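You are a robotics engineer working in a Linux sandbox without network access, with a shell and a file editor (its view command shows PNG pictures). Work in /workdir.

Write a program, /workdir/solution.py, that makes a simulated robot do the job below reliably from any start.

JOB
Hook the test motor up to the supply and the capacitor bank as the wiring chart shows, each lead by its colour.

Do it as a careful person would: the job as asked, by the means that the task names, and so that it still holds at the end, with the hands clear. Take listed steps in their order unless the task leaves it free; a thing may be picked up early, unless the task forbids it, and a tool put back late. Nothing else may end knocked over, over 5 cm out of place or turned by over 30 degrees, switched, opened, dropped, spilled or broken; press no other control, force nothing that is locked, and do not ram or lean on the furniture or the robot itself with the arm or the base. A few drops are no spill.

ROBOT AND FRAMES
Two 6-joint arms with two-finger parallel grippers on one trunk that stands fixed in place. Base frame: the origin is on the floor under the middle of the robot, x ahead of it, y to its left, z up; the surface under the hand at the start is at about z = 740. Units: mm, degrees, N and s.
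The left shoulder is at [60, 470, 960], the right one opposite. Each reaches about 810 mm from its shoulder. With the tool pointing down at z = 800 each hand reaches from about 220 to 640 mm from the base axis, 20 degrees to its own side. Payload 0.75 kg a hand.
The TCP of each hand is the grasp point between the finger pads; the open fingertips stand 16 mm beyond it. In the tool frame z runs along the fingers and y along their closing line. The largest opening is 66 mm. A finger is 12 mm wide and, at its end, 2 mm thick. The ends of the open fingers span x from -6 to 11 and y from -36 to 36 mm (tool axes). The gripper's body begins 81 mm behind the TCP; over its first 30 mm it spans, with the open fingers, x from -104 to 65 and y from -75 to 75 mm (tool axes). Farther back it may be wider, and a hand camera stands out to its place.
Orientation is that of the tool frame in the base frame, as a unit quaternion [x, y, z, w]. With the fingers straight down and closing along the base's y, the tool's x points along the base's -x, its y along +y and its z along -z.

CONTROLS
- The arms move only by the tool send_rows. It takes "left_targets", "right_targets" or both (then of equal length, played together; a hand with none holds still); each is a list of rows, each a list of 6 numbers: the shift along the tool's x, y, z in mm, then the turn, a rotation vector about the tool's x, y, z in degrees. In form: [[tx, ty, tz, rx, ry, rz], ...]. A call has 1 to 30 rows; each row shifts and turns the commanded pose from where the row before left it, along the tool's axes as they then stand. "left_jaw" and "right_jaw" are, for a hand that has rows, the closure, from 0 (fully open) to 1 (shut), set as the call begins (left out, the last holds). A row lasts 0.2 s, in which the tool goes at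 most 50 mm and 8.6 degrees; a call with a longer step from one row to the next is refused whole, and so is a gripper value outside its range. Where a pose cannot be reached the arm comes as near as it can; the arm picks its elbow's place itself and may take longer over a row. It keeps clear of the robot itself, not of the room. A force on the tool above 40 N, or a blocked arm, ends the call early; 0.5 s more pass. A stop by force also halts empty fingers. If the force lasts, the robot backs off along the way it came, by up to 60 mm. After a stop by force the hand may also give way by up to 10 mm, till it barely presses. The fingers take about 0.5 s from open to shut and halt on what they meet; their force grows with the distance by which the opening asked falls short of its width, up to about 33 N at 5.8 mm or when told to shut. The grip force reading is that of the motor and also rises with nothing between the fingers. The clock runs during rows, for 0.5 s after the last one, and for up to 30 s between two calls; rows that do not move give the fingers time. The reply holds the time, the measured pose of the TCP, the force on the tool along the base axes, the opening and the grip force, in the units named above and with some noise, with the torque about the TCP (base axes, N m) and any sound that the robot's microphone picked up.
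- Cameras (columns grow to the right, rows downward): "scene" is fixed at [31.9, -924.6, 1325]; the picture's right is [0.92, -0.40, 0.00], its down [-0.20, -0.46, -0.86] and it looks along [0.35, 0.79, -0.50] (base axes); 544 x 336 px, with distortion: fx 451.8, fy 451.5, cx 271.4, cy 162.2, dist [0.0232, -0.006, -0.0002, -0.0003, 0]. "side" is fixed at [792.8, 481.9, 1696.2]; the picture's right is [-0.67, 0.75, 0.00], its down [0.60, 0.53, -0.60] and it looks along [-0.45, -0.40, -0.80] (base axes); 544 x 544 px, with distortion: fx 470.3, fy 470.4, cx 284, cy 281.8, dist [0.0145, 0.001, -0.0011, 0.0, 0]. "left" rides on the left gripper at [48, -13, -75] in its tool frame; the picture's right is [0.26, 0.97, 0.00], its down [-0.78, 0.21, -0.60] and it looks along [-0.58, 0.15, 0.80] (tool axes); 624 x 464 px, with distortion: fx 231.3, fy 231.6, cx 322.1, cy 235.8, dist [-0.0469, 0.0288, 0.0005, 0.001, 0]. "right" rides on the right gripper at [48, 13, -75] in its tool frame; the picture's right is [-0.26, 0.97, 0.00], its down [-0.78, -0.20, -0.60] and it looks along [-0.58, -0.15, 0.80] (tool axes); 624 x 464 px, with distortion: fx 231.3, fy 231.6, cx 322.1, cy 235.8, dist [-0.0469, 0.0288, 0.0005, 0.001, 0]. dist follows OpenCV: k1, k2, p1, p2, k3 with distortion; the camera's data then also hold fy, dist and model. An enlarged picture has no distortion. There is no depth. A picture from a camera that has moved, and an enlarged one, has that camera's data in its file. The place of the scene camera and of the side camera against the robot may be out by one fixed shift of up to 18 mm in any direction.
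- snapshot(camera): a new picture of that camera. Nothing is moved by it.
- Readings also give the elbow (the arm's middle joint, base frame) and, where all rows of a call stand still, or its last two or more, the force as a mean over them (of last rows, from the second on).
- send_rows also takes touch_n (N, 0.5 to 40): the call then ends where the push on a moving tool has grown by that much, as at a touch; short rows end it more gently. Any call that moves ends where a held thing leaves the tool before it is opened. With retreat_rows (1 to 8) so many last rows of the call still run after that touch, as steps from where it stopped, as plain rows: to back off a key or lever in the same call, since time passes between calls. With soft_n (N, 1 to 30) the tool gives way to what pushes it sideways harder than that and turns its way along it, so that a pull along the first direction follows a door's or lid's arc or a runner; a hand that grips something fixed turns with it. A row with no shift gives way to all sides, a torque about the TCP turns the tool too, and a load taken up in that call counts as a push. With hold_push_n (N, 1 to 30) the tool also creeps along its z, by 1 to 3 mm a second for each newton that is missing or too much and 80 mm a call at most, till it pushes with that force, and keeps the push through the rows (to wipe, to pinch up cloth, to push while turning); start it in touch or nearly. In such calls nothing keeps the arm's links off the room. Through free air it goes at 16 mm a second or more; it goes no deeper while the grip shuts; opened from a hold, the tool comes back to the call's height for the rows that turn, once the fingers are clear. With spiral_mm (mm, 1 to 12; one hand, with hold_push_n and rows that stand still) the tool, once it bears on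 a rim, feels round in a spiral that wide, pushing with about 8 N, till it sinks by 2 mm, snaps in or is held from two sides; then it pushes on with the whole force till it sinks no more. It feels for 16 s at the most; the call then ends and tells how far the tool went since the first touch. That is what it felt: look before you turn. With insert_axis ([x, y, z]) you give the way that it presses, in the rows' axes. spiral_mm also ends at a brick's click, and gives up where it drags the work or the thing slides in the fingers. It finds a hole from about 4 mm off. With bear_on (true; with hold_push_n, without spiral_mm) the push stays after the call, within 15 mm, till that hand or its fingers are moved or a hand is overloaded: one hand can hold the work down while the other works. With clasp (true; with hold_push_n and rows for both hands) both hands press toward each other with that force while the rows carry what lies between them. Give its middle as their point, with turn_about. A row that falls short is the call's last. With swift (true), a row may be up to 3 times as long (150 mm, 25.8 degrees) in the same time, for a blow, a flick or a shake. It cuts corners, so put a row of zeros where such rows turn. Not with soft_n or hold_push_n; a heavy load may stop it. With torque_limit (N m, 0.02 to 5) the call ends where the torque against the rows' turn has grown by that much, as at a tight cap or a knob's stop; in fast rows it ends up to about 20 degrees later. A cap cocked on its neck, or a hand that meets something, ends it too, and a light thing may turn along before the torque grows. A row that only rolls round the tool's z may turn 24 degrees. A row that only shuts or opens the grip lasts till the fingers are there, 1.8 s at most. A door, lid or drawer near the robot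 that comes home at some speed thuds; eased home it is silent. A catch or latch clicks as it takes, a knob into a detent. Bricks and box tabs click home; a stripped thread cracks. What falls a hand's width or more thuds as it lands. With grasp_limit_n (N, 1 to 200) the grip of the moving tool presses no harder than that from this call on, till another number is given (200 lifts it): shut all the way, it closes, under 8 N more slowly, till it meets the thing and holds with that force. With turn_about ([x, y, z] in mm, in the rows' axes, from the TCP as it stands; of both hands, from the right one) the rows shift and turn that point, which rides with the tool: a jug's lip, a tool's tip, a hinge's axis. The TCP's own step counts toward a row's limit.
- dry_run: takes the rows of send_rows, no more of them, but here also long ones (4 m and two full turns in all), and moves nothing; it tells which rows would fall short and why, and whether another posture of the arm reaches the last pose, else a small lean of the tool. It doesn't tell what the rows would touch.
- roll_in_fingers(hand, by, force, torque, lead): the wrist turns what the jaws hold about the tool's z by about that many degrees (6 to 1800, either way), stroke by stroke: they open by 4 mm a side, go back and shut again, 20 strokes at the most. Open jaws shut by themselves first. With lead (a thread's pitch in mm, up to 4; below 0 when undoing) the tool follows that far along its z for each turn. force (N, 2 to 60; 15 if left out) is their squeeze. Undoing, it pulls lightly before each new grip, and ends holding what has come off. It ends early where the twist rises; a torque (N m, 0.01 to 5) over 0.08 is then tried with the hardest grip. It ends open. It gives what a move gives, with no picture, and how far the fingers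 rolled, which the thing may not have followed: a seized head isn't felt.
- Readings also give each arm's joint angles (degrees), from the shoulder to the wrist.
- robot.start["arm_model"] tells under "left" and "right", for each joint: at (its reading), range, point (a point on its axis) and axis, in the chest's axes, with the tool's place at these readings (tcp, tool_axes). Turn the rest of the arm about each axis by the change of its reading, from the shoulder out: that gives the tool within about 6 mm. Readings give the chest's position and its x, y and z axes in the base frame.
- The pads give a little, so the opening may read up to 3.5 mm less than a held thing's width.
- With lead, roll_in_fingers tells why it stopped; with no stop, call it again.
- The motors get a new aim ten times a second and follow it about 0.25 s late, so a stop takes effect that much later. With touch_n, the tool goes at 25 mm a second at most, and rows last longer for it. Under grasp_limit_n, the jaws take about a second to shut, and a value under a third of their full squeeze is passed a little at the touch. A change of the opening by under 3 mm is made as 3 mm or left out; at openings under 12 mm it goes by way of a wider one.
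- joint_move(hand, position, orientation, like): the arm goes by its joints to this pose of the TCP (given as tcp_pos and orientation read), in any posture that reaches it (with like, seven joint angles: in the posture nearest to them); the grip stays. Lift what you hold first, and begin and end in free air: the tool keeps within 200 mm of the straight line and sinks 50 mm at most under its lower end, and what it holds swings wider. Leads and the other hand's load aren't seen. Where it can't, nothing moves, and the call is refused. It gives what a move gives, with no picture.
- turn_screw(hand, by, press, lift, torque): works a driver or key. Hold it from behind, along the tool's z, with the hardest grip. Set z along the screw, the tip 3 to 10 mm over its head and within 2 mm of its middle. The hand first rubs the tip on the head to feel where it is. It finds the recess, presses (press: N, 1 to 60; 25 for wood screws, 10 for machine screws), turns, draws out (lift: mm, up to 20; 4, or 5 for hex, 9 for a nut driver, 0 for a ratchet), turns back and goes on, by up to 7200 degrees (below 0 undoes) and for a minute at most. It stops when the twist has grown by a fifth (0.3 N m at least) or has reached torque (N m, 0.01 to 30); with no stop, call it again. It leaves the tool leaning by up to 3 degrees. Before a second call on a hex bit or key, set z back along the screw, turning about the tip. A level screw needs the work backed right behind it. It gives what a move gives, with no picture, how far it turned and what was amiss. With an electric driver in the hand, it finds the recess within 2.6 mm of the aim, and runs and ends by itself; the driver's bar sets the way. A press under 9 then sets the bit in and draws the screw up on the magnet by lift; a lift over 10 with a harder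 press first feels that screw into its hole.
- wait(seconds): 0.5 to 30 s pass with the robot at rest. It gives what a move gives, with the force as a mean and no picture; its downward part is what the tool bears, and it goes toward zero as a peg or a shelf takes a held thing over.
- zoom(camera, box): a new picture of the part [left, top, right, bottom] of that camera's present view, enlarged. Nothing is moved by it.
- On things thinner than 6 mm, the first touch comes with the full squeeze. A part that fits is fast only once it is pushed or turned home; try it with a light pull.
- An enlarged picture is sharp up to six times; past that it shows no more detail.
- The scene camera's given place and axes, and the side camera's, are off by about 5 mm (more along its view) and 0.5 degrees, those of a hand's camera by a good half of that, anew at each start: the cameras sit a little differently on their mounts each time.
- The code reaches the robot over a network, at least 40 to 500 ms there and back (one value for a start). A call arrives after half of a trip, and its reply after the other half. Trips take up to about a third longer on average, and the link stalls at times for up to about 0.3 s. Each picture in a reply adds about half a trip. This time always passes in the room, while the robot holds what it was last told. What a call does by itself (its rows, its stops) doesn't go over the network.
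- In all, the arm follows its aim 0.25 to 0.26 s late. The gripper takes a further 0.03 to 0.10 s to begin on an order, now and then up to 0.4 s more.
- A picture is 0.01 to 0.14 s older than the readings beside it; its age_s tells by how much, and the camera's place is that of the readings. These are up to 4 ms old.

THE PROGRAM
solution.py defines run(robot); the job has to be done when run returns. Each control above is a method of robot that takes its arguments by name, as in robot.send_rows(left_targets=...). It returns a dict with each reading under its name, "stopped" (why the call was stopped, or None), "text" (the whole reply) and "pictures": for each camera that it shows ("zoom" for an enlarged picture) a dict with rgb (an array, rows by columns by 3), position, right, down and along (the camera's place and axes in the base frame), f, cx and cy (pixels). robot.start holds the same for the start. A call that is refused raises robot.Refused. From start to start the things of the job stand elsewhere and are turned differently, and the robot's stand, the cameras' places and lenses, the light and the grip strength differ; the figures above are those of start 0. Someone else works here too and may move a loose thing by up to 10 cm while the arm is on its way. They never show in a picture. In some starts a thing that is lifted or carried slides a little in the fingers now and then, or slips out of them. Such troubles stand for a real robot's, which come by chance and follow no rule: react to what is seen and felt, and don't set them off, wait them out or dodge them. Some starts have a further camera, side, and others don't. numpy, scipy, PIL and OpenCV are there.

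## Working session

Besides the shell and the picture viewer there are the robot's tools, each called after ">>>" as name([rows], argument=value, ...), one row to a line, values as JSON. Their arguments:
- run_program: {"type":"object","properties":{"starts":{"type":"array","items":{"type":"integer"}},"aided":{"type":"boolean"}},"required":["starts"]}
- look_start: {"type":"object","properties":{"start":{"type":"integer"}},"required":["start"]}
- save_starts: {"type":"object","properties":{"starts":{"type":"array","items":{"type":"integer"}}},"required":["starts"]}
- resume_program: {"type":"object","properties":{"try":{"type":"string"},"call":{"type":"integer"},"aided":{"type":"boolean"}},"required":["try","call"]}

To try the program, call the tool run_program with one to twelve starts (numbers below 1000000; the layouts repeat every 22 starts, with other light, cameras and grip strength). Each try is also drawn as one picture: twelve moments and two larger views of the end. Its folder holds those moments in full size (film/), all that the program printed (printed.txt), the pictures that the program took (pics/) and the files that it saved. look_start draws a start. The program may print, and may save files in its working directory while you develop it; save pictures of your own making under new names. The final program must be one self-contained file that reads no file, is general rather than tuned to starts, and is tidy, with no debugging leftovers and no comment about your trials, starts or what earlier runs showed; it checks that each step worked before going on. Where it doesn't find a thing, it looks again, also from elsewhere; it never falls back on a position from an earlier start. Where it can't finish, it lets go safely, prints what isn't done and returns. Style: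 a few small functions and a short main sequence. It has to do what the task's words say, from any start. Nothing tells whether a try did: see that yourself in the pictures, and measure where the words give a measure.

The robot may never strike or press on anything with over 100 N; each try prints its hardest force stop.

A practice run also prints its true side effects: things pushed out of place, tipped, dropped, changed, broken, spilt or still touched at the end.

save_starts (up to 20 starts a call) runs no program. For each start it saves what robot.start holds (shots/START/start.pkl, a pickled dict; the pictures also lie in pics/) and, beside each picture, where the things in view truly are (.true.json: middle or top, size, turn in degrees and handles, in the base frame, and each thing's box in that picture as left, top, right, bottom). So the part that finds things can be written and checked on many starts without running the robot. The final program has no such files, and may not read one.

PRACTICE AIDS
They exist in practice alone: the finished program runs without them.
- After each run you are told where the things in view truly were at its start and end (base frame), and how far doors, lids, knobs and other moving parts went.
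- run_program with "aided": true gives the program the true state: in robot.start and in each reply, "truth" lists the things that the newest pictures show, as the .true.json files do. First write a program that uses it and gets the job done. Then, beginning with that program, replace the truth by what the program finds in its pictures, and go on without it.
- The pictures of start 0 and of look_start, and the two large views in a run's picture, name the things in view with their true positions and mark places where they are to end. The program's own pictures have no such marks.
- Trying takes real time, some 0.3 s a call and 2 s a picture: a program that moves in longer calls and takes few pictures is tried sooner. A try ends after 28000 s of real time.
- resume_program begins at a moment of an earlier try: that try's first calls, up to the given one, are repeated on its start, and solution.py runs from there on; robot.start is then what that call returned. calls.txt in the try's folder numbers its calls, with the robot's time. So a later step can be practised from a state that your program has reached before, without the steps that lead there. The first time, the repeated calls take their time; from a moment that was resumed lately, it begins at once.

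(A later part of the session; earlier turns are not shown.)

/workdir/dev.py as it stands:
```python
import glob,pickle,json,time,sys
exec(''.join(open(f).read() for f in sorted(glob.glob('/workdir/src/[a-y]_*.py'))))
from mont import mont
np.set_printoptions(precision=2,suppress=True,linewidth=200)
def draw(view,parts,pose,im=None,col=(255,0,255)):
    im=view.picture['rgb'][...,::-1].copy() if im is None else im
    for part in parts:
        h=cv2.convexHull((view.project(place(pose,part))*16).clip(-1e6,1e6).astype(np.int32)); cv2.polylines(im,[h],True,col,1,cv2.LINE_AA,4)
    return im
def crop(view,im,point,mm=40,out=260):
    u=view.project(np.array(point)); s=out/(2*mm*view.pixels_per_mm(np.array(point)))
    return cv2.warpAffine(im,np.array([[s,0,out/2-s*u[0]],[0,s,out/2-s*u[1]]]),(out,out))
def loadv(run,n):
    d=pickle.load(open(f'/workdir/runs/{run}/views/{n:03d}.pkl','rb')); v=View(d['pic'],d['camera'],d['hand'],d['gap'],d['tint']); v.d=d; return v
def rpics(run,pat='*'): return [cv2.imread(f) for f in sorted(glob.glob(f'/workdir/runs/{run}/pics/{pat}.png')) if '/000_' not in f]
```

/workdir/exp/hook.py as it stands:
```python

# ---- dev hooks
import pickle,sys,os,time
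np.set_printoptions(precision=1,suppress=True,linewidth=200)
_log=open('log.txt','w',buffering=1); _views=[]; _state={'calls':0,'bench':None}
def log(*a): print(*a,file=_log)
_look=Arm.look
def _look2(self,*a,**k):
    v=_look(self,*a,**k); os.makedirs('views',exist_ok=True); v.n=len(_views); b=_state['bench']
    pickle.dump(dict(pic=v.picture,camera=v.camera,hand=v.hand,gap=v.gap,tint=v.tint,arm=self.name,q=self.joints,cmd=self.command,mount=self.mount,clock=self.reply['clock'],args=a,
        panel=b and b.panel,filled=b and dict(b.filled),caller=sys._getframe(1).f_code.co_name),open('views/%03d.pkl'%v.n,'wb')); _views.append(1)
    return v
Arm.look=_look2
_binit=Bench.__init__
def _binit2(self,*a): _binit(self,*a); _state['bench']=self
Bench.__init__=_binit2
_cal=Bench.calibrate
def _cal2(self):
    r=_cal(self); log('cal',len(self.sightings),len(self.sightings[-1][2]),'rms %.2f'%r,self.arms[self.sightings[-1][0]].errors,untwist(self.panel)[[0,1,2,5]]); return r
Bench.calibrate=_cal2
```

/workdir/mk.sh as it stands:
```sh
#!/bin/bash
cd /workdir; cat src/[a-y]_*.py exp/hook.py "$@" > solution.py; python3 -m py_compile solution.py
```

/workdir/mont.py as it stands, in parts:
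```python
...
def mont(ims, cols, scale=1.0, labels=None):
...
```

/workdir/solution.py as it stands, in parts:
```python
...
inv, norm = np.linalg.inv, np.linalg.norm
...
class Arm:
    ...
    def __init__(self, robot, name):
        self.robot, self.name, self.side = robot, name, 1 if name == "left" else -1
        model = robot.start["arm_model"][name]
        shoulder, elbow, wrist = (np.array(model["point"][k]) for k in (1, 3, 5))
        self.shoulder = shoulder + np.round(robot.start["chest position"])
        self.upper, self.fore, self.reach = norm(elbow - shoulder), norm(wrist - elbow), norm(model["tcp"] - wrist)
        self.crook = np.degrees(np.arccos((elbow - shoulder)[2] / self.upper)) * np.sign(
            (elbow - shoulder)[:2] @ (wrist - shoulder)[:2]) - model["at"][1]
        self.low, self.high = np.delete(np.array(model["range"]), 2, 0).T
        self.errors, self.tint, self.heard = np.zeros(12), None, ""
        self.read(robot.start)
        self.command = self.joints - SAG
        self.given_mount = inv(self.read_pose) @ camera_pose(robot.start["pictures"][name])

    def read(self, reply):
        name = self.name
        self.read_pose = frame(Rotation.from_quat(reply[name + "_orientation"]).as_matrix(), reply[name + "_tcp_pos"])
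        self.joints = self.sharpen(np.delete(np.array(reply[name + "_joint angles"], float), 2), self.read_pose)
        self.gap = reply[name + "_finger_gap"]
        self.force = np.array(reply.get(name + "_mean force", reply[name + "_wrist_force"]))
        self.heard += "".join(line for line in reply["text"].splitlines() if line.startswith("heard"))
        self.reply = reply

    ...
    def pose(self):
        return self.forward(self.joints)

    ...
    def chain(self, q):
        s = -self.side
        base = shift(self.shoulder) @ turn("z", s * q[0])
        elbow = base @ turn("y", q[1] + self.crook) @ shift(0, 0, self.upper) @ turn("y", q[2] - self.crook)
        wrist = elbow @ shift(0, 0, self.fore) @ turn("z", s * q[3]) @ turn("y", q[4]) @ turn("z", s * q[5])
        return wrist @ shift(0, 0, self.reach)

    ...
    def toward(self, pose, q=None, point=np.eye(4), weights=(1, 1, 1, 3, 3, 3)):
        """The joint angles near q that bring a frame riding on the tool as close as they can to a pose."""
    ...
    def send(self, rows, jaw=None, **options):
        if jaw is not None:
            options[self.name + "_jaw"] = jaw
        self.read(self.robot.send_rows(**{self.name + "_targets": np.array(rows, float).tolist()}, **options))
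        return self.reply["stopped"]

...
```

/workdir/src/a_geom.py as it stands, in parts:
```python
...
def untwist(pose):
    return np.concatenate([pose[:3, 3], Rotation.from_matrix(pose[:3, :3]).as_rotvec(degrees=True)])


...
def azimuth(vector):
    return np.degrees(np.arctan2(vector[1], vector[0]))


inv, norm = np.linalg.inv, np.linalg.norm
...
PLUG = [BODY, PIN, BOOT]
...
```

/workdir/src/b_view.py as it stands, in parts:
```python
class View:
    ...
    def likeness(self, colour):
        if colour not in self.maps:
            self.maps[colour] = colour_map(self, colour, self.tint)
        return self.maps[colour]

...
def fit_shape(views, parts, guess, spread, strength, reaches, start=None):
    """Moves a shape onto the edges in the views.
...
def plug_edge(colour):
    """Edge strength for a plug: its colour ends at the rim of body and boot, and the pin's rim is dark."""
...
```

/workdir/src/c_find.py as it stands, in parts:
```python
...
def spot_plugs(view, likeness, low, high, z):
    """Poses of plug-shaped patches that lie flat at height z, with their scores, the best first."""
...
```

```bash
cd /workdir && cat > mock.py <<'EOF'
"""kinematic stand-in: python3 mock.py [start]; runs solution.py in /tmp/mock"""
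import pickle,runpy,os,sys,numpy as np
from scipy.spatial.transform import Rotation
st=sys.argv[1] if len(sys.argv)>1 else '0'
os.makedirs('/tmp/mock',exist_ok=True); os.chdir('/tmp/mock')
S=runpy.run_path('/workdir/solution.py')
class Rb:
    class Refused(Exception): pass
    def __init__(s):
        s.start=pickle.load(open(f'/workdir/shots/{st}/start.pkl','rb')); s.arms={n:S['Arm'](s,n) for n in('left','right')}; s.r=dict(s.start); s.n=0
    def rep(s):
        s.n+=1
        for n,a in s.arms.items():
            q=a.command+S['SAG']; T=a.chain(q); a.joints=q
            s.r.update({n+'_tcp_pos':T[:3,3].tolist(),n+'_orientation':Rotation.from_matrix(T[:3,:3]).as_quat().tolist(),n+'_joint angles':np.insert(q,2,0).tolist(),n+'_finger_gap':a.gap,n+'_mean force':[0,0,0]})
        return dict(s.r,stopped=None,text="")
    def send_rows(s,**k):
        for n,a in s.arms.items():
            if n+'_jaw' in k: a.gap=max(66*(1-k[n+'_jaw']),11.9)
            R=k.get(n+'_targets',[]); assert len(R)<=30
            for r in R:
                assert np.linalg.norm(r[:3])<=50 and np.linalg.norm(r[3:])<=8.6,r
                a.command=a.toward(a.chain(a.command)@S['twist'](r),a.command)
        return s.rep()
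    def joint_move(s,hand,position,orientation,like):
        s.arms[hand].command=np.delete(like,2); return s.rep()
    def snapshot(s,camera):
        p=dict(s.start['pictures'][camera])
        if camera in s.arms:
            c=s.arms[camera].pose@s.arms[camera].mount; p.update(position=c[:3,3],right=c[:3,0],down=c[:3,1],along=c[:3,2])
        return dict(pictures={camera:p})
    def zoom(s,camera,box): return dict(pictures={'zoom':s.snapshot(camera)['pictures'][camera]})
    def wait(s,seconds): return s.rep()
r=Rb(); S['run'](r); print('mock done',r.n)
EOF
./mk.sh exp/e5.py && time python3 mock.py 0 2>&1 | tail -20; head -c 1500 /tmp/mock/log.txt
```

```text
mock done 40
clock 0.0 19
survey 19 [ 36.   28.6  72.3  -7.2  96.3 -23.9]
red [(np.float32(1.35), [512.0, -251.0]), (np.float32(1.26), [500.0, 315.0]), (np.float32(1.24), [502.0, -221.0]), (np.float32(1.23), [526.0, 325.0])]
 zoom 20
 zoom 21
blue []
green [(np.float32(0.85), [464.0, 237.0]), (np.float32(0.83), [436.0, 231.0])]
 zoom 22
 zoom 23
survey 24 [ 17.8  27.6  79.5  -7.1 106.1 -11.9]
red [(np.float32(1.33), [400.0, 519.0]), (np.float32(1.32), [418.0, 543.0])]
blue [(np.float32(0.93), [452.0, 633.0]), (np.float32(0.87), [458.0, 589.0])]
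green [(np.float32(0.85), [408.0, 427.0]), (np.float32(0.83), [386.0, 407.0])]
 close green 25
 close green 26
 close green 27
survey 28 [ 18.2  25.9  77.5 -11.5  91.4 -41. ]
white [(np.float32(1.02), [484.0, -225.0]), (np.float32(1.0), [524.0, -271.0]), (np.float32(0.99), [386.0, -315.0]), (np.float32(0.98), [530.0, -245.0])]
 zoom 29
 zoom 30
black [(np.float32(0.73), [482.0, -323.0])]
 zoom 31
yellow [(np.float32(1.13), [552.0, -205.0]), (np.float32(1.05), [506.0, -179.0]), (np.float32(1.01), [548.0, -191.0]), (np.float32(0.86), [454.0, -249.0])]
 zoom 32
 zoom 33
survey 34 [  8.4  27.8  81.3 -26.6  94.7 -48. ]
white [(np.float32(1.11), [488.0, -441.0]), (np.float32(1.07), [446.0, -421.0]), (np.float32(1.0), [438.0, -437.0]), (np.float32(0.98), [542.0, -283.0])]
black []
yellow [(np.float32(1.28), [528.0, -411.0]), (np.float32(1.28), [472.0, -383.0]), (np.float32(0.91), [502.0, -393.0]), (np.float32(0.73), [424.0, -433.0])]
 close black 35
 clos
real	0m6.263s
user	0m5.763s
sys	0m0.833s
```

>>> run_program(starts=[2,4,5,20])

```text
start 2: the program ran to its end; ended at 96 s after 71 calls; force stops 0; side effects: none; picture: runs/014_start2/film.png
truly, at the start (base frame, mm): red test lead middle [476.0, 506.0, 743.0]; red test plug middle [598.0, 476.0, 746.0], turned -113.0 degrees; red test plug middle [580.0, 434.0, 746.0], turned -113.0 degrees; blue test lead middle [274.0, 463.0, 743.0]; blue test plug middle [369.0, 557.0, 746.0], turned -55.0 degrees; blue test plug middle [395.0, 520.0, 746.0], turned -55.0 degrees; green test lead middle [476.0, 280.0, 743.0]; green test plug middle [593.0, 260.0, 746.0], turned -88.0 degrees; green test plug middle [595.0, 215.0, 746.0], turned -88.0 degrees; white test lead middle [271.0, -308.0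, 744.0]; white test plug middle [366.0, -226.0, 746.0], turned -69.0 degrees; white test plug middle [407.0, -266.0, 746.0], turned -63.0 degrees; black test lead middle [312.0, -368.0, 743.0]; black test plug middle [440.0, -409.0, 746.0], turned -116.0 degrees; black test plug middle [419.0, -448.0, 746.0], turned -116.0 degrees; yellow test lead middle [449.0, -298.0, 743.0]
truly, at the end (base frame, mm): red test lead middle [476.0, 506.0, 743.0]; red test plug middle [598.0, 476.0, 746.0], turned -113.0 degrees; red test plug middle [580.0, 434.0, 746.0], turned -113.0 degrees; blue test lead middle [274.0, 463.0, 743.0]; blue test plug middle [369.0, 557.0, 746.0], turned -55.0 degrees; blue test plug middle [395.0, 520.0, 746.0], turned -55.0 degrees; green test lead middle [476.0, 280.0, 743.0]; green test plug middle [593.0, 260.0, 746.0], turned -88.0 degrees; green test plug middle [595.0, 215.0, 746.0], turned -88.0 degrees; white test lead middle [271.0, -308.0, 744.0]; white test plug middle [366.0, -226.0, 746.0], turned -69.0 degrees; white test plug middle [407.0, -266.0, 746.0], turned -63.0 degrees; black test lead middle [312.0, -368.0, 743.0]; black test plug middle [440.0, -409.0, 746.0], turned -116.0 degrees; black test plug middle [419.0, -448.0, 746.0], turned -116.0 degrees; yellow test lead middle [449.0, -298.0, 743.0]

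start 4: the program ran to its end; ended at 158 s after 100 calls; force stops 0; side effects: none; picture: runs/014_start4/film.png
truly, at the start (base frame, mm): red test lead middle [564.0, 274.0, 743.0]; red test plug middle [694.0, 304.0, 746.0], turned -87.0 degrees; red test plug middle [697.0, 259.0, 746.0], turned -87.0 degrees; blue test lead middle [498.0, 445.0, 743.0]; blue test plug middle [630.0, 424.0, 746.0], turned -109.0 degrees; blue test plug middle [616.0, 381.0, 746.0], turned -109.0 degrees; green test lead middle [458.0, 211.0, 743.0]; green test plug middle [566.0, 222.0, 746.0], turned -64.0 degrees; green test plug middle [586.0, 181.0, 746.0], turned -64.0 degrees; white test lead middle [403.0, -309.0, 743.0]; white test plug middle [533.0, -342.0, 746.0], turned -95.0 degrees; black test lead middle [547.0, -433.0, 743.0]; black test plug middle [669.0, -378.0, 746.0], turned -75.0 degrees; black test plug middle [681.0, -422.0, 746.0], turned -75.0 degrees; yellow test lead middle [557.0, -202.0, 764.0]; yellow test plug middle [639.0, -282.0, 746.0], turned -124.0 degrees
truly, at the end (base frame, mm): red test lead middle [564.0, 274.0, 743.0]; red test plug middle [694.0, 304.0, 746.0], turned -87.0 degrees; red test plug middle [697.0, 259.0, 746.0], turned -87.0 degrees; blue test lead middle [498.0, 445.0, 743.0]; blue test plug middle [630.0, 424.0, 746.0], turned -109.0 degrees; blue test plug middle [616.0, 381.0, 746.0], turned -109.0 degrees; green test lead middle [458.0, 211.0, 743.0]; green test plug middle [566.0, 222.0, 746.0], turned -64.0 degrees; green test plug middle [586.0, 181.0, 746.0], turned -64.0 degrees; white test lead middle [403.0, -309.0, 743.0]; white test plug middle [533.0, -342.0, 746.0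], turned -95.0 degrees; black test lead middle [547.0, -433.0, 743.0]; black test plug middle [669.0, -378.0, 746.0], turned -75.0 degrees; black test plug middle [681.0, -422.0, 746.0], turned -75.0 degrees; yellow test lead middle [557.0, -202.0, 764.0]; yellow test plug middle [639.0, -282.0, 746.0], turned -124.0 degrees

start 5: the program crashed; ended at 15 s after 13 calls; force stops 0; side effects: none; picture: runs/014_start5/film.png
truly, at the start (base frame, mm): red test lead middle [510.0, 320.0, 743.0]; red test plug middle [638.0, 281.0, 746.0], turned -117.0 degrees; red test plug middle [618.0, 241.0, 746.0], turned -117.0 degrees; blue test lead middle [395.0, 437.0, 743.0]; blue test plug middle [529.0, 433.0, 746.0], turned -101.0 degrees; blue test plug middle [520.0, 389.0, 746.0], turned -101.0 degrees; green test lead middle [406.0, 213.0, 743.0]; green test plug middle [522.0, 273.0, 746.0], turned -65.0 degrees; green test plug middle [541.0, 233.0, 746.0], turned -65.0 degrees; white test lead middle [495.0, -182.0, 769.0]; white test plug middle [611.0, -225.0, 746.0], turned -116.0 degrees; white test plug middle [591.0, -265.0, 746.0], turned -116.0 degrees; black test lead middle [440.0, -512.0, 743.0]; black test plug middle [574.0, -500.0, 746.0], turned -95.0 degrees; black test plug middle [570.0, -545.0, 746.0], turned -95.0 degrees; yellow test lead middle [428.0, -394.0, 743.0]
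truly, at the end (base frame, mm): red test lead middle [510.0, 320.0, 743.0]; red test plug middle [638.0, 281.0, 746.0], turned -117.0 degrees; red test plug middle [618.0, 241.0, 746.0], turned -117.0 degrees; blue test lead middle [395.0, 437.0, 743.0]; blue test plug middle [529.0, 433.0, 746.0], turned -101.0 degrees; blue test plug middle [520.0, 389.0, 746.0], turned -101.0 degrees; green test lead middle [406.0, 213.0, 743.0]; green test plug middle [522.0, 273.0, 746.0], turned -65.0 degrees; green test plug middle [541.0, 233.0, 746.0], turned -65.0 degrees; white test lead middle [495.0, -182.0, 769.0]; white test plug middle [611.0, -225.0, 746.0], turned -116.0 degrees; white test plug middle [591.0, -265.0, 746.0], turned -116.0 degrees; black test lead middle [440.0, -512.0, 743.0]; black test plug middle [574.0, -500.0, 746.0], turned -95.0 degrees; black test plug middle [570.0, -545.0, 746.0], turned -95.0 degrees; yellow test lead middle [428.0, -394.0, 743.0]
Traceback (most recent call last):
  File "solution.py", line 674, in run
    arms={n:Arm(robot,n) for n in('left','right')}; bench=Bench(arms); get_bearings(bench)
                                                                       ~~~~~~~~~~~~^^^^^^^
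  File "solution.py", line 644, in get_bearings
    travel(bench, arm, q)
    ~~~~~~^^^^^^^^^^^^^^^
  File "solution.py", line 625, in travel
    arm.swing(q)
    ~~~~~~~~~^^^
  File "solution.py", line 477, in swing
    self.read(self.robot.joint_move(hand=self.name, position=pose[:3, 3].tolist(), like=np.insert(q, 2, 0).tolist(),
              ~~~~~~~~~~~~~~~~~~~~~^^^^^^^^^^^^^^^^^^^^^^^^^^^^^^^^^^^^^^^^^^^^^^^^^^^^^^^^^^^^^^^^^^^^^^^^^^^^^^^^^
Refused: it found no way there; nothing moved

start 20: the program ran to its end; ended at 150 s after 90 calls; force stops 0; side effects: none; picture: runs/014_start20/film.png
truly, at the start (base frame, mm): red test lead middle [555.0, 345.0, 743.0]; red test plug middle [688.0, 335.0, 746.0], turned -104.0 degrees; red test plug middle [677.0, 291.0, 746.0], turned -104.0 degrees; blue test lead middle [457.0, 471.0, 743.0]; blue test plug middle [584.0, 515.0, 746.0], turned -81.0 degrees; blue test plug middle [591.0, 470.0, 746.0], turned -81.0 degrees; green test lead middle [505.0, 267.0, 743.0]; green test plug middle [631.0, 219.0, 746.0], turned -120.0 degrees; green test plug middle [608.0, 181.0, 746.0], turned -120.0 degrees; white test lead middle [476.0, -266.0, 743.0]; white test plug middle [593.0, -200.0, 746.0], turned -70.0 degrees; white test plug middle [608.0, -242.0, 746.0], turned -70.0 degrees; black test lead middle [467.0, -427.0, 743.0]; black test plug middle [596.0, -464.0, 746.0], turned -116.0 degrees; black test plug middle [576.0, -504.0, 746.0], turned -117.0 degrees; yellow test lead middle [392.0, -337.0, 744.0]
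truly, at the end (base frame, mm): red test lead middle [555.0, 345.0, 743.0]; red test plug middle [688.0, 335.0, 746.0], turned -104.0 degrees; red test plug middle [677.0, 291.0, 746.0], turned -104.0 degrees; blue test lead middle [457.0, 471.0, 743.0]; blue test plug middle [584.0, 515.0, 746.0], turned -81.0 degrees; blue test plug middle [591.0, 470.0, 746.0], turned -81.0 degrees; green test lead middle [505.0, 267.0, 743.0]; green test plug middle [631.0, 219.0, 746.0], turned -120.0 degrees; green test plug middle [608.0, 181.0, 746.0], turned -120.0 degrees; white test lead middle [476.0, -266.0, 743.0]; white test plug middle [593.0, -200.0, 746.0], turned -70.0 degrees; white test plug middle [608.0, -242.0, 746.0], turned -70.0 degrees; black test lead middle [467.0, -427.0, 743.0]; black test plug middle [596.0, -464.0, 746.0], turned -116.0 degrees; black test plug middle [576.0, -504.0, 746.0], turned -117.0 degrees; yellow test lead middle [392.0, -337.0, 744.0]
```

```bash
cd /workdir && for s in 2 4 5 20; do echo "== $s"; cat runs/014_start$s/log.txt | sed 's/np.float32//g'; done; tail -3 runs/014_start5/calls.txt | cut -c1-400
```

```text
== 2
cal 1 17 rms 0.05 [-0.3 -0.2 -0.3  3.  -3.   0.   0.1  0.1 -0.2 -0.  -0.  -0. ] [406.3  42.8 787.8  -2.5]
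cal 2 12 rms 0.07 [-0.  -0.1 -0.5  2.5 -4.4  1.7  1.9  0.  -1.4  0.   0.2  0.1] [415.4  41.2 788.   -1. ]
cal 3 11 rms 0.09 [-0.   0.1 -0.6  2.6 -4.4  2.1  0.5 -0.1 -2.8 -0.   0.2  0.1] [416.   39.5 788.2  -0.5]
cal 4 15 rms 0.16 [-0.   0.1 -0.6  2.6 -4.2  2.4  1.  -0.5 -3.2 -0.2  0.  -0. ] [415.9  40.4 789.   -0.2]
cal 5 18 rms 0.13 [-0.   0.  -0.6  2.6 -4.   2.4  1.5 -0.5 -4.8 -0.3 -0.1 -0.1] [414.9  40.8 790.9  -0.2]
cal 6 18 rms 0.20 [-0.  -0.2 -0.5  2.5 -4.1  2.3  2.  -0.8 -4.1 -0.3 -0.  -0.1] [414.9  40.7 791.1  -0.3]
cal 7 16 rms 0.24 [-0.  -0.1 -0.6  2.6 -4.1  2.2  1.6 -1.4 -3.9 -0.4 -0.  -0.1] [415.   40.7 790.6  -0.4]
cal 8 13 rms 0.23 [-0.  -0.1 -0.6  2.6 -4.1  2.2  1.5 -1.5 -3.7 -0.4 -0.  -0.1] [415.1  40.7 790.3  -0.4]
cal 9 12 rms 0.23 [-1.  -0.3 -0.3 -1.6  1.2 -2.  -0.1  0.9 -0.4 -0.   0.  -0. ] [414.3  40.1 790.2  -0.6]
cal 10 10 rms 0.22 [-2.1 -0.5  0.   0.2  2.2 -2.2  0.3  0.5  1.   0.   0.1  0. ] [409.8  36.5 790.   -1.1]
cal 11 11 rms 0.22 [-2.2 -0.4  0.2  0.2  2.1 -2.4  2.3  0.6 -0.1  0.1  0.1  0. ] [411.1  37.5 790.   -0.9]
cal 12 15 rms 0.21 [-2.2 -0.7  0.6  0.2  1.9 -2.3  3.1 -0.1 -0.4 -0.   0.  -0. ] [411.3  37.7 790.   -1.1]
cal 13 18 rms 0.20 [-2.2 -0.7  0.6  0.2  1.9 -2.3  3.  -0.2 -0.5 -0.   0.1 -0. ] [411.2  37.6 790.   -1.1]
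cal 14 18 rms 0.20 [-2.2 -0.7  0.5  0.1  1.8 -2.1  2.8 -0.4 -0.2  0.   0.  -0. ] [411.8  38.2 790.2  -1.2]
cal 15 16 rms 0.20 [-2.2 -0.7  0.6  0.1  1.8 -2.1  2.7 -0.6 -0.1 -0.1  0.  -0. ] [411.6  38.  790.2  -1.2]
cal 16 13 rms 0.20 [-2.1 -0.7  0.5  0.1  1.8 -2.2  2.6 -0.8  0.1 -0.1  0.1 -0. ] [411.9  38.2 790.   -1.2]
clock 60.7 19
survey 19 [ 22.   30.9  70.2 -18.3  91.7 -67.7]
red [((1.4), [596.0, 422.0]), ((1.39), [612.0, 464.0]), ((0.86), [572.0, 434.0]), ((0.75), [588.0, 476.0])]
 zoom 20
 zoom 21
blue []
green [((1.4), [604.0, 244.0]), ((1.39), [606.0, 198.0]), ((0.86), [578.0, 198.0]), ((0.77), [578.0, 244.0])]
 zoom 22
 zoom 23
survey 24 [  0.1  23.5  80.  -18.1  90.3 -59.2]
red [((1.4), [594.0, 422.0]), ((1.39), [614.0, 462.0]), ((0.87), [588.0, 472.0]), ((0.83), [570.0, 434.0])]
blue [((1.39), [384.0, 544.0]), ((1.38), [408.0, 506.0])]
green [((1.29), [604.0, 242.0]), ((1.19), [604.0, 196.0]), ((0.87), [578.0, 198.0]), ((0.83), [578.0, 244.0])]
 close red 25
 close red 26
 close red 27
 close red 28
survey 29 [ 32.3  36.8  57.8 -14.7  93.4 -58. ]
white [((1.35), [404.0, -282.0]), ((1.27), [360.0, -244.0]), ((1.11), [680.0, -262.0]), ((1.09), [672.0, 50.0])]
 zoom 30
 zoom 31
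black [((1.22), [442.0, 136.0]), ((1.13), [208.0, -142.0]), ((1.01), [712.0, -262.0]), ((0.99), [582.0, 290.0])]
 zoom 32
 zoom 33
yellow []
survey 34 [ 21.4  39.8  60.  -22.9 105.  -39.9]
white []
black [((1.27), [410.0, -462.0]), ((1.26), [430.0, -422.0]), ((1.18), [706.0, -524.0]), ((1.13), [706.0, -260.0])]
yellow [((1.39), [574.0, -306.0]), ((1.38), [564.0, -262.0]), ((0.97), [472.0, -334.0]), ((0.96), [492.0, -282.0])]
 close white 35
 close white 36
== 4
cal 1 12 rms 0.09 [-0.1 -0.1 -0.1  2.4  1.   0.5 -0.   0.4 -0.3  0.   0.   0. ] [489.4 -61.7 787.7  -0.8]
cal 2 11 rms 0.07 [ 0.  -0.2 -0.2  2.9  1.6  1.2  0.9  2.9  2.  -0.1  0.1  0. ] [489.1 -59.3 787.7  -0.1]
cal 3 14 rms 0.08 [-0.  -0.2  0.2  3.1  1.   0.7  1.4  4.2  1.2 -0.2  0.1  0.1] [488.4 -59.7 787.6  -0.5]
cal 4 14 rms 0.12 [-0.  -0.4  0.3  3.2  1.1  0.8  1.1  3.8  1.1 -0.2  0.1  0.1] [487.9 -59.6 788.   -0.4]
cal 5 18 rms 0.12 [-0.  -0.5  0.4  3.2  1.1  0.7  1.2  3.6  1.3 -0.2  0.1  0. ] [487.5 -59.6 788.3  -0.5]
cal 6 14 rms 0.12 [-0.  -0.5  0.4  3.2  1.1  0.7  1.3  3.3  1.3 -0.3  0.1  0. ] [487.5 -59.7 788.3  -0.5]
cal 7 16 rms 0.12 [ 0.2  0.1  0.1  0.7 -1.4  1.1 -0.1 -0.5  0.3 -0.   0.   0. ] [497.9 -51.1 788.4   0.6]
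cal 8 11 rms 0.12 [ 0.7  0.  -0.1 -0.2 -1.9  1.1  0.4 -1.2  0.5  0.1  0.1  0.1] [501.3 -48.4 788.5   1. ]
cal 9 11 rms 0.11 [ 0.6  0.2 -0.2 -0.3 -2.2  0.8  1.7 -0.7 -0.2  0.1  0.   0. ] [503.7 -46.3 788.8   1.2]
cal 10 14 rms 0.11 [ 0.6  0.2 -0.3 -0.3 -2.4  0.6  2.2 -1.4  0.5  0.1 -0.1 -0.1] [505.  -45.2 788.6   1.3]
cal 11 18 rms 0.12 [ 0.6  0.1 -0.4 -0.2 -2.5  0.7  3.1 -1.5  1.8  0.1 -0.3 -0.2] [506.1 -44.2 788.2   1.3]
cal 12 11 rms 0.12 [ 0.6  0.2 -0.4 -0.2 -2.5  0.8  3.1 -1.4  1.8  0.1 -0.2 -0.2] [506.1 -44.2 788.3   1.2]
cal 13 15 rms 0.17 [ 0.6  0.1 -0.4 -0.2 -2.5  0.8  3.2 -2.   2.  -0.1 -0.2 -0.2] [506.1 -44.1 787.9   1.3]
cal 14 11 rms 0.17 [ 0.7  0.2 -0.5 -0.2 -2.5  0.8  3.1 -2.4  2.4 -0.1 -0.2 -0.2] [506.4 -43.8 787.5   1.3]
clock 63.9 17
survey 17 [ 38.3  25.2  84.9 -40.   58.8 -97.8]
red [((1.4), [688.0, 316.0]), ((1.39), [692.0, 270.0]), ((0.83), [666.0, 270.0]), ((0.81), [662.0, 312.0])]
 zoom 18
 zoom 19
blue [((1.4), [606.0, 394.0]), ((1.38), [622.0, 436.0]), ((0.82), [596.0, 442.0])]
 zoom 20
 zoom 21
green [((1.39), [582.0, 188.0]), ((1.38), [562.0, 228.0]), ((0.85), [524.0, 208.0]), ((0.85), [484.0, 214.0])]
 zoom 22
 zoom 23
survey 24 [ 26.3  19.9  93.5 -41.6  66.6 -80.8]
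red [((0.8), [484.0, 256.0])]
blue [((1.39), [622.0, 436.0]), ((1.37), [610.0, 392.0]), ((0.68), [528.0, 162.0]), ((0.66), [440.0, 160.0])]
green [((1.39), [560.0, 226.0]), ((1.34), [578.0, 186.0]), ((0.99), [524.0, 210.0]), ((0.99), [474.0, 220.0])]
 close red 25
 close red 26
 close blue 27
 close blue 28
 close blue 29
 close blue 30
 close green 31
 close green 32
survey 33 [-10.2  25.7  83.3  36.9  65.7  94.6]
white [((1.35), [538.0, -336.0]), ((1.35), [540.0, -292.0]), ((1.13), [770.0, -276.0]), ((1.11), [742.0, -250.0])]
 zoom 34
 zoom 35
black [((1.38), [526.0, -744.0]), ((1.24), [492.0, -742.0]), ((1.19), [688.0, -414.0]), ((1.1), [676.0, -370.0])]
 zoom 36
 zoom 37
yellow [((1.35), [616.0, -310.0]), ((1.29), [642.0, -274.0]), ((1.15), [520.0, -70.0]), ((0.98), [578.0, -286.0])]
 zoom 38
 zoom 39
survey 40 [-31.4  29.3  78.   36.5  78.7  79.1]
white [((1.34), [536.0, -336.0]), ((1.33), [536.0, -290.0]), ((0.84), [510.0, -340.0]), ((0.63), [324.0, -302.0])]
black [((1.33), [686.0, -414.0]), ((1.14), [332.0, -484.0]), ((1.1), [542.0, -744.0]), ((1.07), [668.0, -372.0])]
yellow [((1.13), [612.0, -314.0]), ((1.0), [576.0, -288.0]), ((0.92), [558.0, -248.0]), ((0.69), [612.0, -298.0])]
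 close white 41
 close white 42
 close white 43
 close black 44
 close black 45
 close black 46
 close black 47
 close yellow 48
 close yellow 49
 close yellow 50
== 5
cal 1 9 rms 0.07 [ 0.1 -0.1 -0.2  2.4 -0.9 -0.1 -0.   0.2 -0.2  0.  -0.  -0. ] [453.1 -15.  787.8   1.8]
cal 2 8 rms 0.10 [-0.1 -0.2 -0.1  3.4 -1.1 -2.9 -0.1  0.1 -1.   0.  -0.   0. ] [447.9 -18.8 787.4  -0.6]
cal 3 9 rms 0.07 [-0.1 -0.2 -0.1  3.6 -1.1 -3.6  0.   0.3 -0.7  0.  -0.   0. ] [447.  -19.9 787.4  -1.3]
== 20
cal 1 11 rms 0.02 [-0.  -0.1 -0.1  0.1  0.2  0.3  0.   0.2 -0.3 -0.   0.  -0. ] [450.2   0.6 787.8  -0.8]
cal 2 12 rms 0.04 [-0.  -0.1 -0.2 -0.1 -0.2  0.4  0.6  0.2 -0.9 -0.   0.1  0. ] [452.5   0.4 787.9  -0.5]
cal 3 11 rms 0.08 [-0.  -0.  -0.2 -0.1 -0.3  0.6 -0.8  0.3 -1.8 -0.   0.   0. ] [454.   -1.3 787.9  -0.4]
cal 4 15 rms 0.07 [ 0.   0.  -0.1 -0.1 -0.2  1.  -0.8  1.1 -2.3  0.   0.   0. ] [453.7  -0.4 788.1  -0. ]
cal 5 18 rms 0.08 [-0.   0.1 -0.1 -0.  -0.2  0.9 -0.7  1.3 -2.2  0.   0.   0. ] [453.4  -0.3 787.9  -0.1]
cal 6 11 rms 0.10 [-0.   0.1 -0.1  0.  -0.2  0.8 -1.1  1.4 -2.4  0.   0.   0. ] [452.9  -0.2 787.8  -0.1]
cal 7 16 rms 0.10 [-0.   0.1 -0.1  0.  -0.2  0.8 -1.1  1.4 -2.4  0.   0.   0. ] [452.8  -0.2 787.9  -0.1]
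cal 8 13 rms 0.12 [-0.   0.1 -0.2 -0.  -0.2  0.9 -0.9  1.1 -2.1 -0.  -0.   0. ] [453.5  -0.5 787.5  -0.1]
cal 9 12 rms 0.11 [ 0.3  0.1  0.1 -2.3  0.1  1.9  0.4 -0.2  0.  -0.  -0.   0. ] [448.7  -4.4 787.5  -0.6]
cal 10 11 rms 0.11 [ 1.  -0.   0.2 -3.3 -0.4  1.8  1.5  0.5  0.4 -0.1  0.1  0.1] [451.7  -2.  787.2  -0.1]
cal 11 11 rms 0.10 [ 1.1 -0.   0.3 -3.4 -0.4  2.   1.6  0.8  0.6 -0.1  0.1  0.1] [451.7  -2.  787.3  -0.2]
cal 12 15 rms 0.11 [ 1.1  0.   0.2 -3.4 -0.3  1.8  1.2  0.1  0.9 -0.2  0.2  0.1] [451.9  -1.9 787.2  -0. ]
cal 13 18 rms 0.11 [ 1.1  0.1  0.1 -3.4 -0.3  1.7  0.9  0.4  0.8 -0.2  0.2  0.2] [451.8  -2.  787.1   0. ]
cal 14 11 rms 0.11 [ 1.1  0.   0.2 -3.4 -0.4  1.7  0.7  0.4  0.9 -0.2  0.2  0.2] [451.8  -2.  787.1   0. ]
cal 15 16 rms 0.12 [ 1.1  0.   0.2 -3.4 -0.4  1.7  0.6  0.5  0.7 -0.2  0.2  0.1] [451.5  -2.2 787.1   0. ]
cal 16 13 rms 0.12 [ 1.1  0.1  0.1 -3.4 -0.4  1.7  0.5  0.1  1.2 -0.2  0.2  0.2] [451.9  -1.8 786.7   0.1]
clock 75.2 19
survey 19 [ 24.5  30.2  68.3 -18.1  79.9 -93.3]
red [((1.39), [687.0, 334.0]), ((1.39), [673.0, 292.0]), ((0.87), [661.0, 338.0]), ((0.77), [647.0, 296.0])]
 zoom 20
 zoom 21
blue [((1.4), [589.0, 468.0])]
 zoom 22
green [((1.39), [605.0, 182.0]), ((1.29), [623.0, 224.0])]
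 zoom 23
 zoom 24
survey 25 [  5.9  20.3  85.1 -18.5  77.4 -80.2]
red [((1.38), [675.0, 292.0]), ((1.33), [677.0, 338.0]), ((0.91), [649.0, 298.0])]
blue [((1.36), [589.0, 468.0]), ((1.34), [581.0, 512.0])]
green [((1.38), [629.0, 222.0]), ((1.37), [607.0, 182.0]), ((0.83), [585.0, 196.0]), ((0.79), [607.0, 236.0])]
 close blue 26
 close blue 27
 close blue 28
 close blue 29
 close green 30
survey 31 [ 23.4  30.   67.9 -14.5  80.5 -94.2]
white [((1.38), [607.0, -244.0]), ((1.37), [591.0, -202.0]), ((1.12), [691.0, -228.0]), ((1.04), [613.0, 126.0])]
 zoom 32
 zoom 33
black [((1.28), [591.0, -462.0]), ((1.2), [607.0, 102.0]), ((1.09), [485.0, 102.0]), ((1.04), [615.0, 236.0])]
 zoom 34
 zoom 35
yellow [((1.39), [517.0, -366.0]), ((1.36), [501.0, -406.0]), ((1.11), [407.0, -370.0]), ((1.02), [485.0, -352.0])]
 zoom 36
 zoom 37
survey 38 [  5.2  20.6  83.3 -15.1  78.7 -80.8]
white [((1.39), [605.0, -244.0]), ((1.37), [591.0, -200.0]), ((1.07), [669.0, 74.0]), ((1.05), [693.0, -222.0])]
black [((1.22), [723.0, -698.0]), ((1.11), [575.0, -504.0]), ((0.99), [649.0, -696.0]), ((0.97), [737.0, -224.0])]
yellow [((1.18), [515.0, -372.0]), ((1.16), [441.0, -386.0]), ((1.09), [497.0, -410.0]), ((0.99), [493.0, -356.0])]
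 close black 39
 close black 40
 close black 41
 close black 42
 close yellow 43
 close yellow 44
 close yellow 45
 close yellow 46
10 12.4 s snapshot
11 14.7 s send_rows
12 14.8 s snapshot
```

```bash
cd /workdir && cat mont.py; cat > t15.py <<'EOF'
from dev import *
L=[('014_start4',n) for n in (18,27,28,29,30,34,41,42,43,44,45,46,47,48,49,50)]+[('014_start20',n) for n in (32,34,39,40,41,42,43,44)]
ims=[]
for r,n in L:
    v=loadv(r,n); im=v.picture['rgb'][...,::-1].copy(); 
    if n==18: print(im.shape)
    im=cv2.resize(im,(260,int(260*im.shape[0]/im.shape[1])),interpolation=cv2.INTER_AREA); cv2.putText(im,str(n),(3,14),0,.5,(255,0,255)); ims.append(cv2.resize(im,(260,194)))
cv2.imwrite('v/a.png',np.vstack([np.hstack(ims[i:i+6]) for i in range(0,24,6)]))
EOF
python3 t15.py
```

```text
import cv2, numpy as np, sys
def mont(ims, cols, scale=1.0, labels=None):
    ims=[cv2.resize(i,None,fx=scale,fy=scale,interpolation=cv2.INTER_AREA if scale<1 else cv2.INTER_CUBIC) if scale!=1 else i.copy() for i in ims]
    h=max(i.shape[0] for i in ims); w=max(i.shape[1] for i in ims)
    rows=(len(ims)+cols-1)//cols
    o=np.zeros((rows*h,cols*w,3),np.uint8)
    for k,i in enumerate(ims):
        if i.ndim==2: i=cv2.cvtColor(i,cv2.COLOR_GRAY2BGR)
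        if labels: cv2.putText(i,str(labels[k]),(3,16),0,0.55,(0,255,255),2)
        o[k//cols*h:k//cols*h+i.shape[0],k%cols*w:k%cols*w+i.shape[1]]=i
    return o
(458, 624, 3)
```

View /workdir/v/a.png

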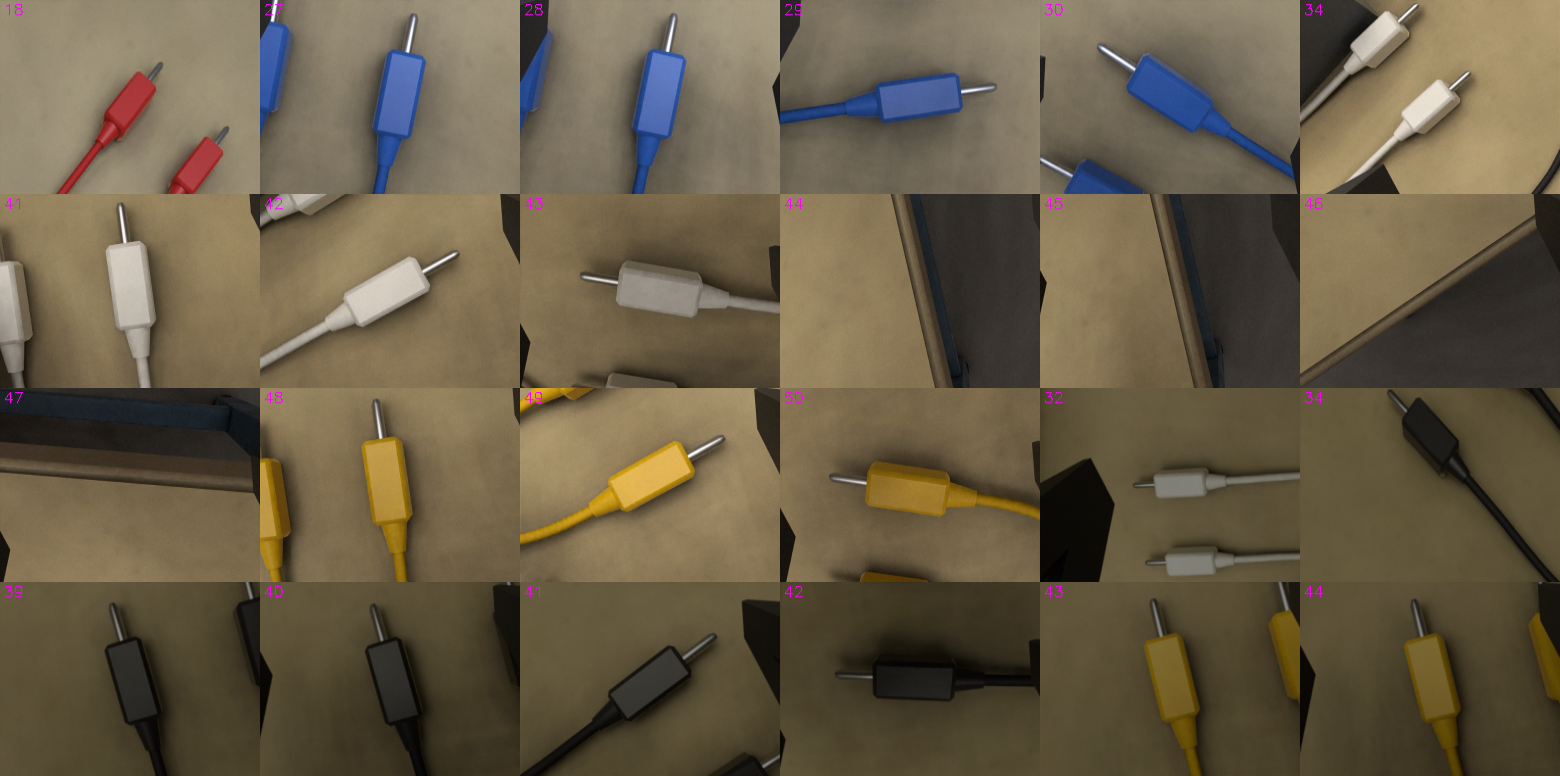

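```bash
cd /workdir && cat > t16.py <<'EOF'
from dev import *
sets=[('014_start4','blue',(27,28,29,30)),('014_start4','white',(41,42,43)),('014_start4','yellow',(48,49,50)),('014_start20','black',(39,40,41,42)),('014_start20','yellow',(43,44,45,46)),('014_start20','blue',(26,27,28,29)),('014_start2','red',(25,26,27,28))]
ims=[]
for r,c,ns in sets:
    V=[loadv(r,n) for n in ns]; p=V[0].d['args'][0]; tb=V[0].d['panel'][2,3]-48
    F=spot_plugs(V[0],V[0].likeness(c),p[:2]-30,p[:2]+30,tb+8); g=F[0][1]
    t=time.time()
    P,sh=fit_shape(V,PLUG,g,[5,4,4,8,4,4],plug_edge(c),[4,2,1,.6]); print(r,c,'%.2f'%F[0][0],P[:3,3]-(0,0,tb),azimuth(P[:,2]),'tilt',P[2,:3]*57.3,sh,'%.2f s'%(time.time()-t))
    for v in V:
        Q,s=fit_shape([v],PLUG,P,[5,4,4,8,4,4],plug_edge(c),[2,1,.6]); print('   ',untwist(inv(P)@Q),s)
        if len(ims)<12: ims.append(crop(v,draw(v,PLUG,Q),Q[:3,3],32,380))
cv2.imwrite('v/a.png',mont(ims,4))
EOF
python3 t16.py
```

```text
014_start4 blue 1.39 [605.49 392.05  10.19] -17.428590153112953 tilt [57.27  0.57 -1.83] [0.8  0.47 0.68] 0.07 s
    [-2.57  0.41  0.15 -0.23  0.6  -1.15] [1.   0.21 0.83]
    [-2.29  0.45  0.43 -0.69  0.5  -2.7 ] [1.   0.43 0.88]
    [-1.9  -0.33  1.27 -0.04  0.83  1.1 ] [1.   0.54 0.88]
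    [-2.66 -0.83 -0.11  0.62 -0.96  0.86] [0.87 0.38 0.86]
014_start4 white 1.37 [ 535.84 -335.96    5.  ] -3.3010729614300343 tilt [57.21  1.96 -2.44] [0.66 0.44 0.43] 0.05 s
    [ 1.23  0.72  1.63 -0.18 -1.85  4.18] [1.   0.22 0.88]
    [ 0.64 -0.05  0.03  0.01 -1.48  0.87] [1.   0.57 0.87]
    [ 0.94  0.36 -1.04  0.42  0.09  1.83] [0.81 0.68 0.88]
014_start4 yellow 1.40 [ 616.98 -309.06    8.21] -32.994661357052244 tilt [57.28 -1.11 -0.95] [0.78 0.35 0.62] 0.05 s
    [-1.49  0.73 -0.22  0.03 -1.59 -2.87] [1.   0.69 0.96]
    [-2.58 -0.14  0.33  0.08 -2.18 -1.6 ] [1.   0.57 0.91]
    [-1.37 -0.48  0.05  0.8  -1.71 -2.12] [1.   0.61 0.96]
014_start20 black 1.19 [ 590.46 -461.31   -0.37] -25.41606663081601 tilt [56.85 -5.74 -4.24] [0.75 0.32 0.44] 0.06 s
    [-7.64  0.25  1.28  0.48  0.09 -1.92] [0.83 0.44 0.75]
    [-4.05  0.15  0.84  0.39  0.71 -2.12] [0.81 0.52 0.71]
    [-2.49  0.35  0.4   0.46  1.39 -1.88] [0.91 0.48 0.65]
    [-4.44 -1.19  0.14  0.51 -0.31 -0.36] [0.53 0.27 0.73]
014_start20 yellow 1.39 [ 517.31 -366.85    6.12] -22.021966166544377 tilt [57.13  3.14 -3.17] [0.96 0.56 0.5 ] 0.06 s
    [ 1.34  0.02 -0.09  0.   -1.44  0.98] [0.96 0.7  0.75]
    [ 0.59  0.16 -0.07  0.19 -0.66  0.31] [0.99 0.59 0.71]
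    [ 0.93  0.13  0.16 -0.31 -1.24  0.05] [1.   0.59 0.83]
    [ 0.71  0.28 -0.33  0.73 -0.51  1.46] [0.99 0.43 0.88]
014_start20 blue 1.39 [586.41 466.51   7.32] 9.206283872832557 tilt [57.21 -0.32 -3.14] [0.59 0.51 0.7 ] 0.06 s
    [-1.83  0.43  0.16 -0.01  1.33 -2.23] [1.   0.21 0.88]
    [-1.82  0.47  0.04 -0.42  0.81 -3.73] [1.   0.43 0.88]
    [-1.53 -0.65  0.68  0.38  1.61  0.06] [1.   0.69 0.88]
    [-4.21 -1.18 -1.34  1.2  -1.87 -1.2 ] [0.97 0.32 0.81]
014_start2 red 1.39 [593.79 421.88   6.72] -25.90673046612346 tilt [57.3  -0.3   0.38] [0.58 0.23 0.38] 0.06 s
    [ 1.24 -0.14 -0.03 -0.33 -1.62 -0.33] [1.   0.28 0.83]
    [-0.35  0.16 -3.89  1.3  -3.44  0.32] [0.81 0.59 0.75]
    [-0.05 -1.22  0.16  2.45 -0.01 -0.  ] [0.   0.11 0.12]
    [ 0.73  0.25 -1.84  1.45 -0.67  0.01] [1.   0.52 0.85]
```

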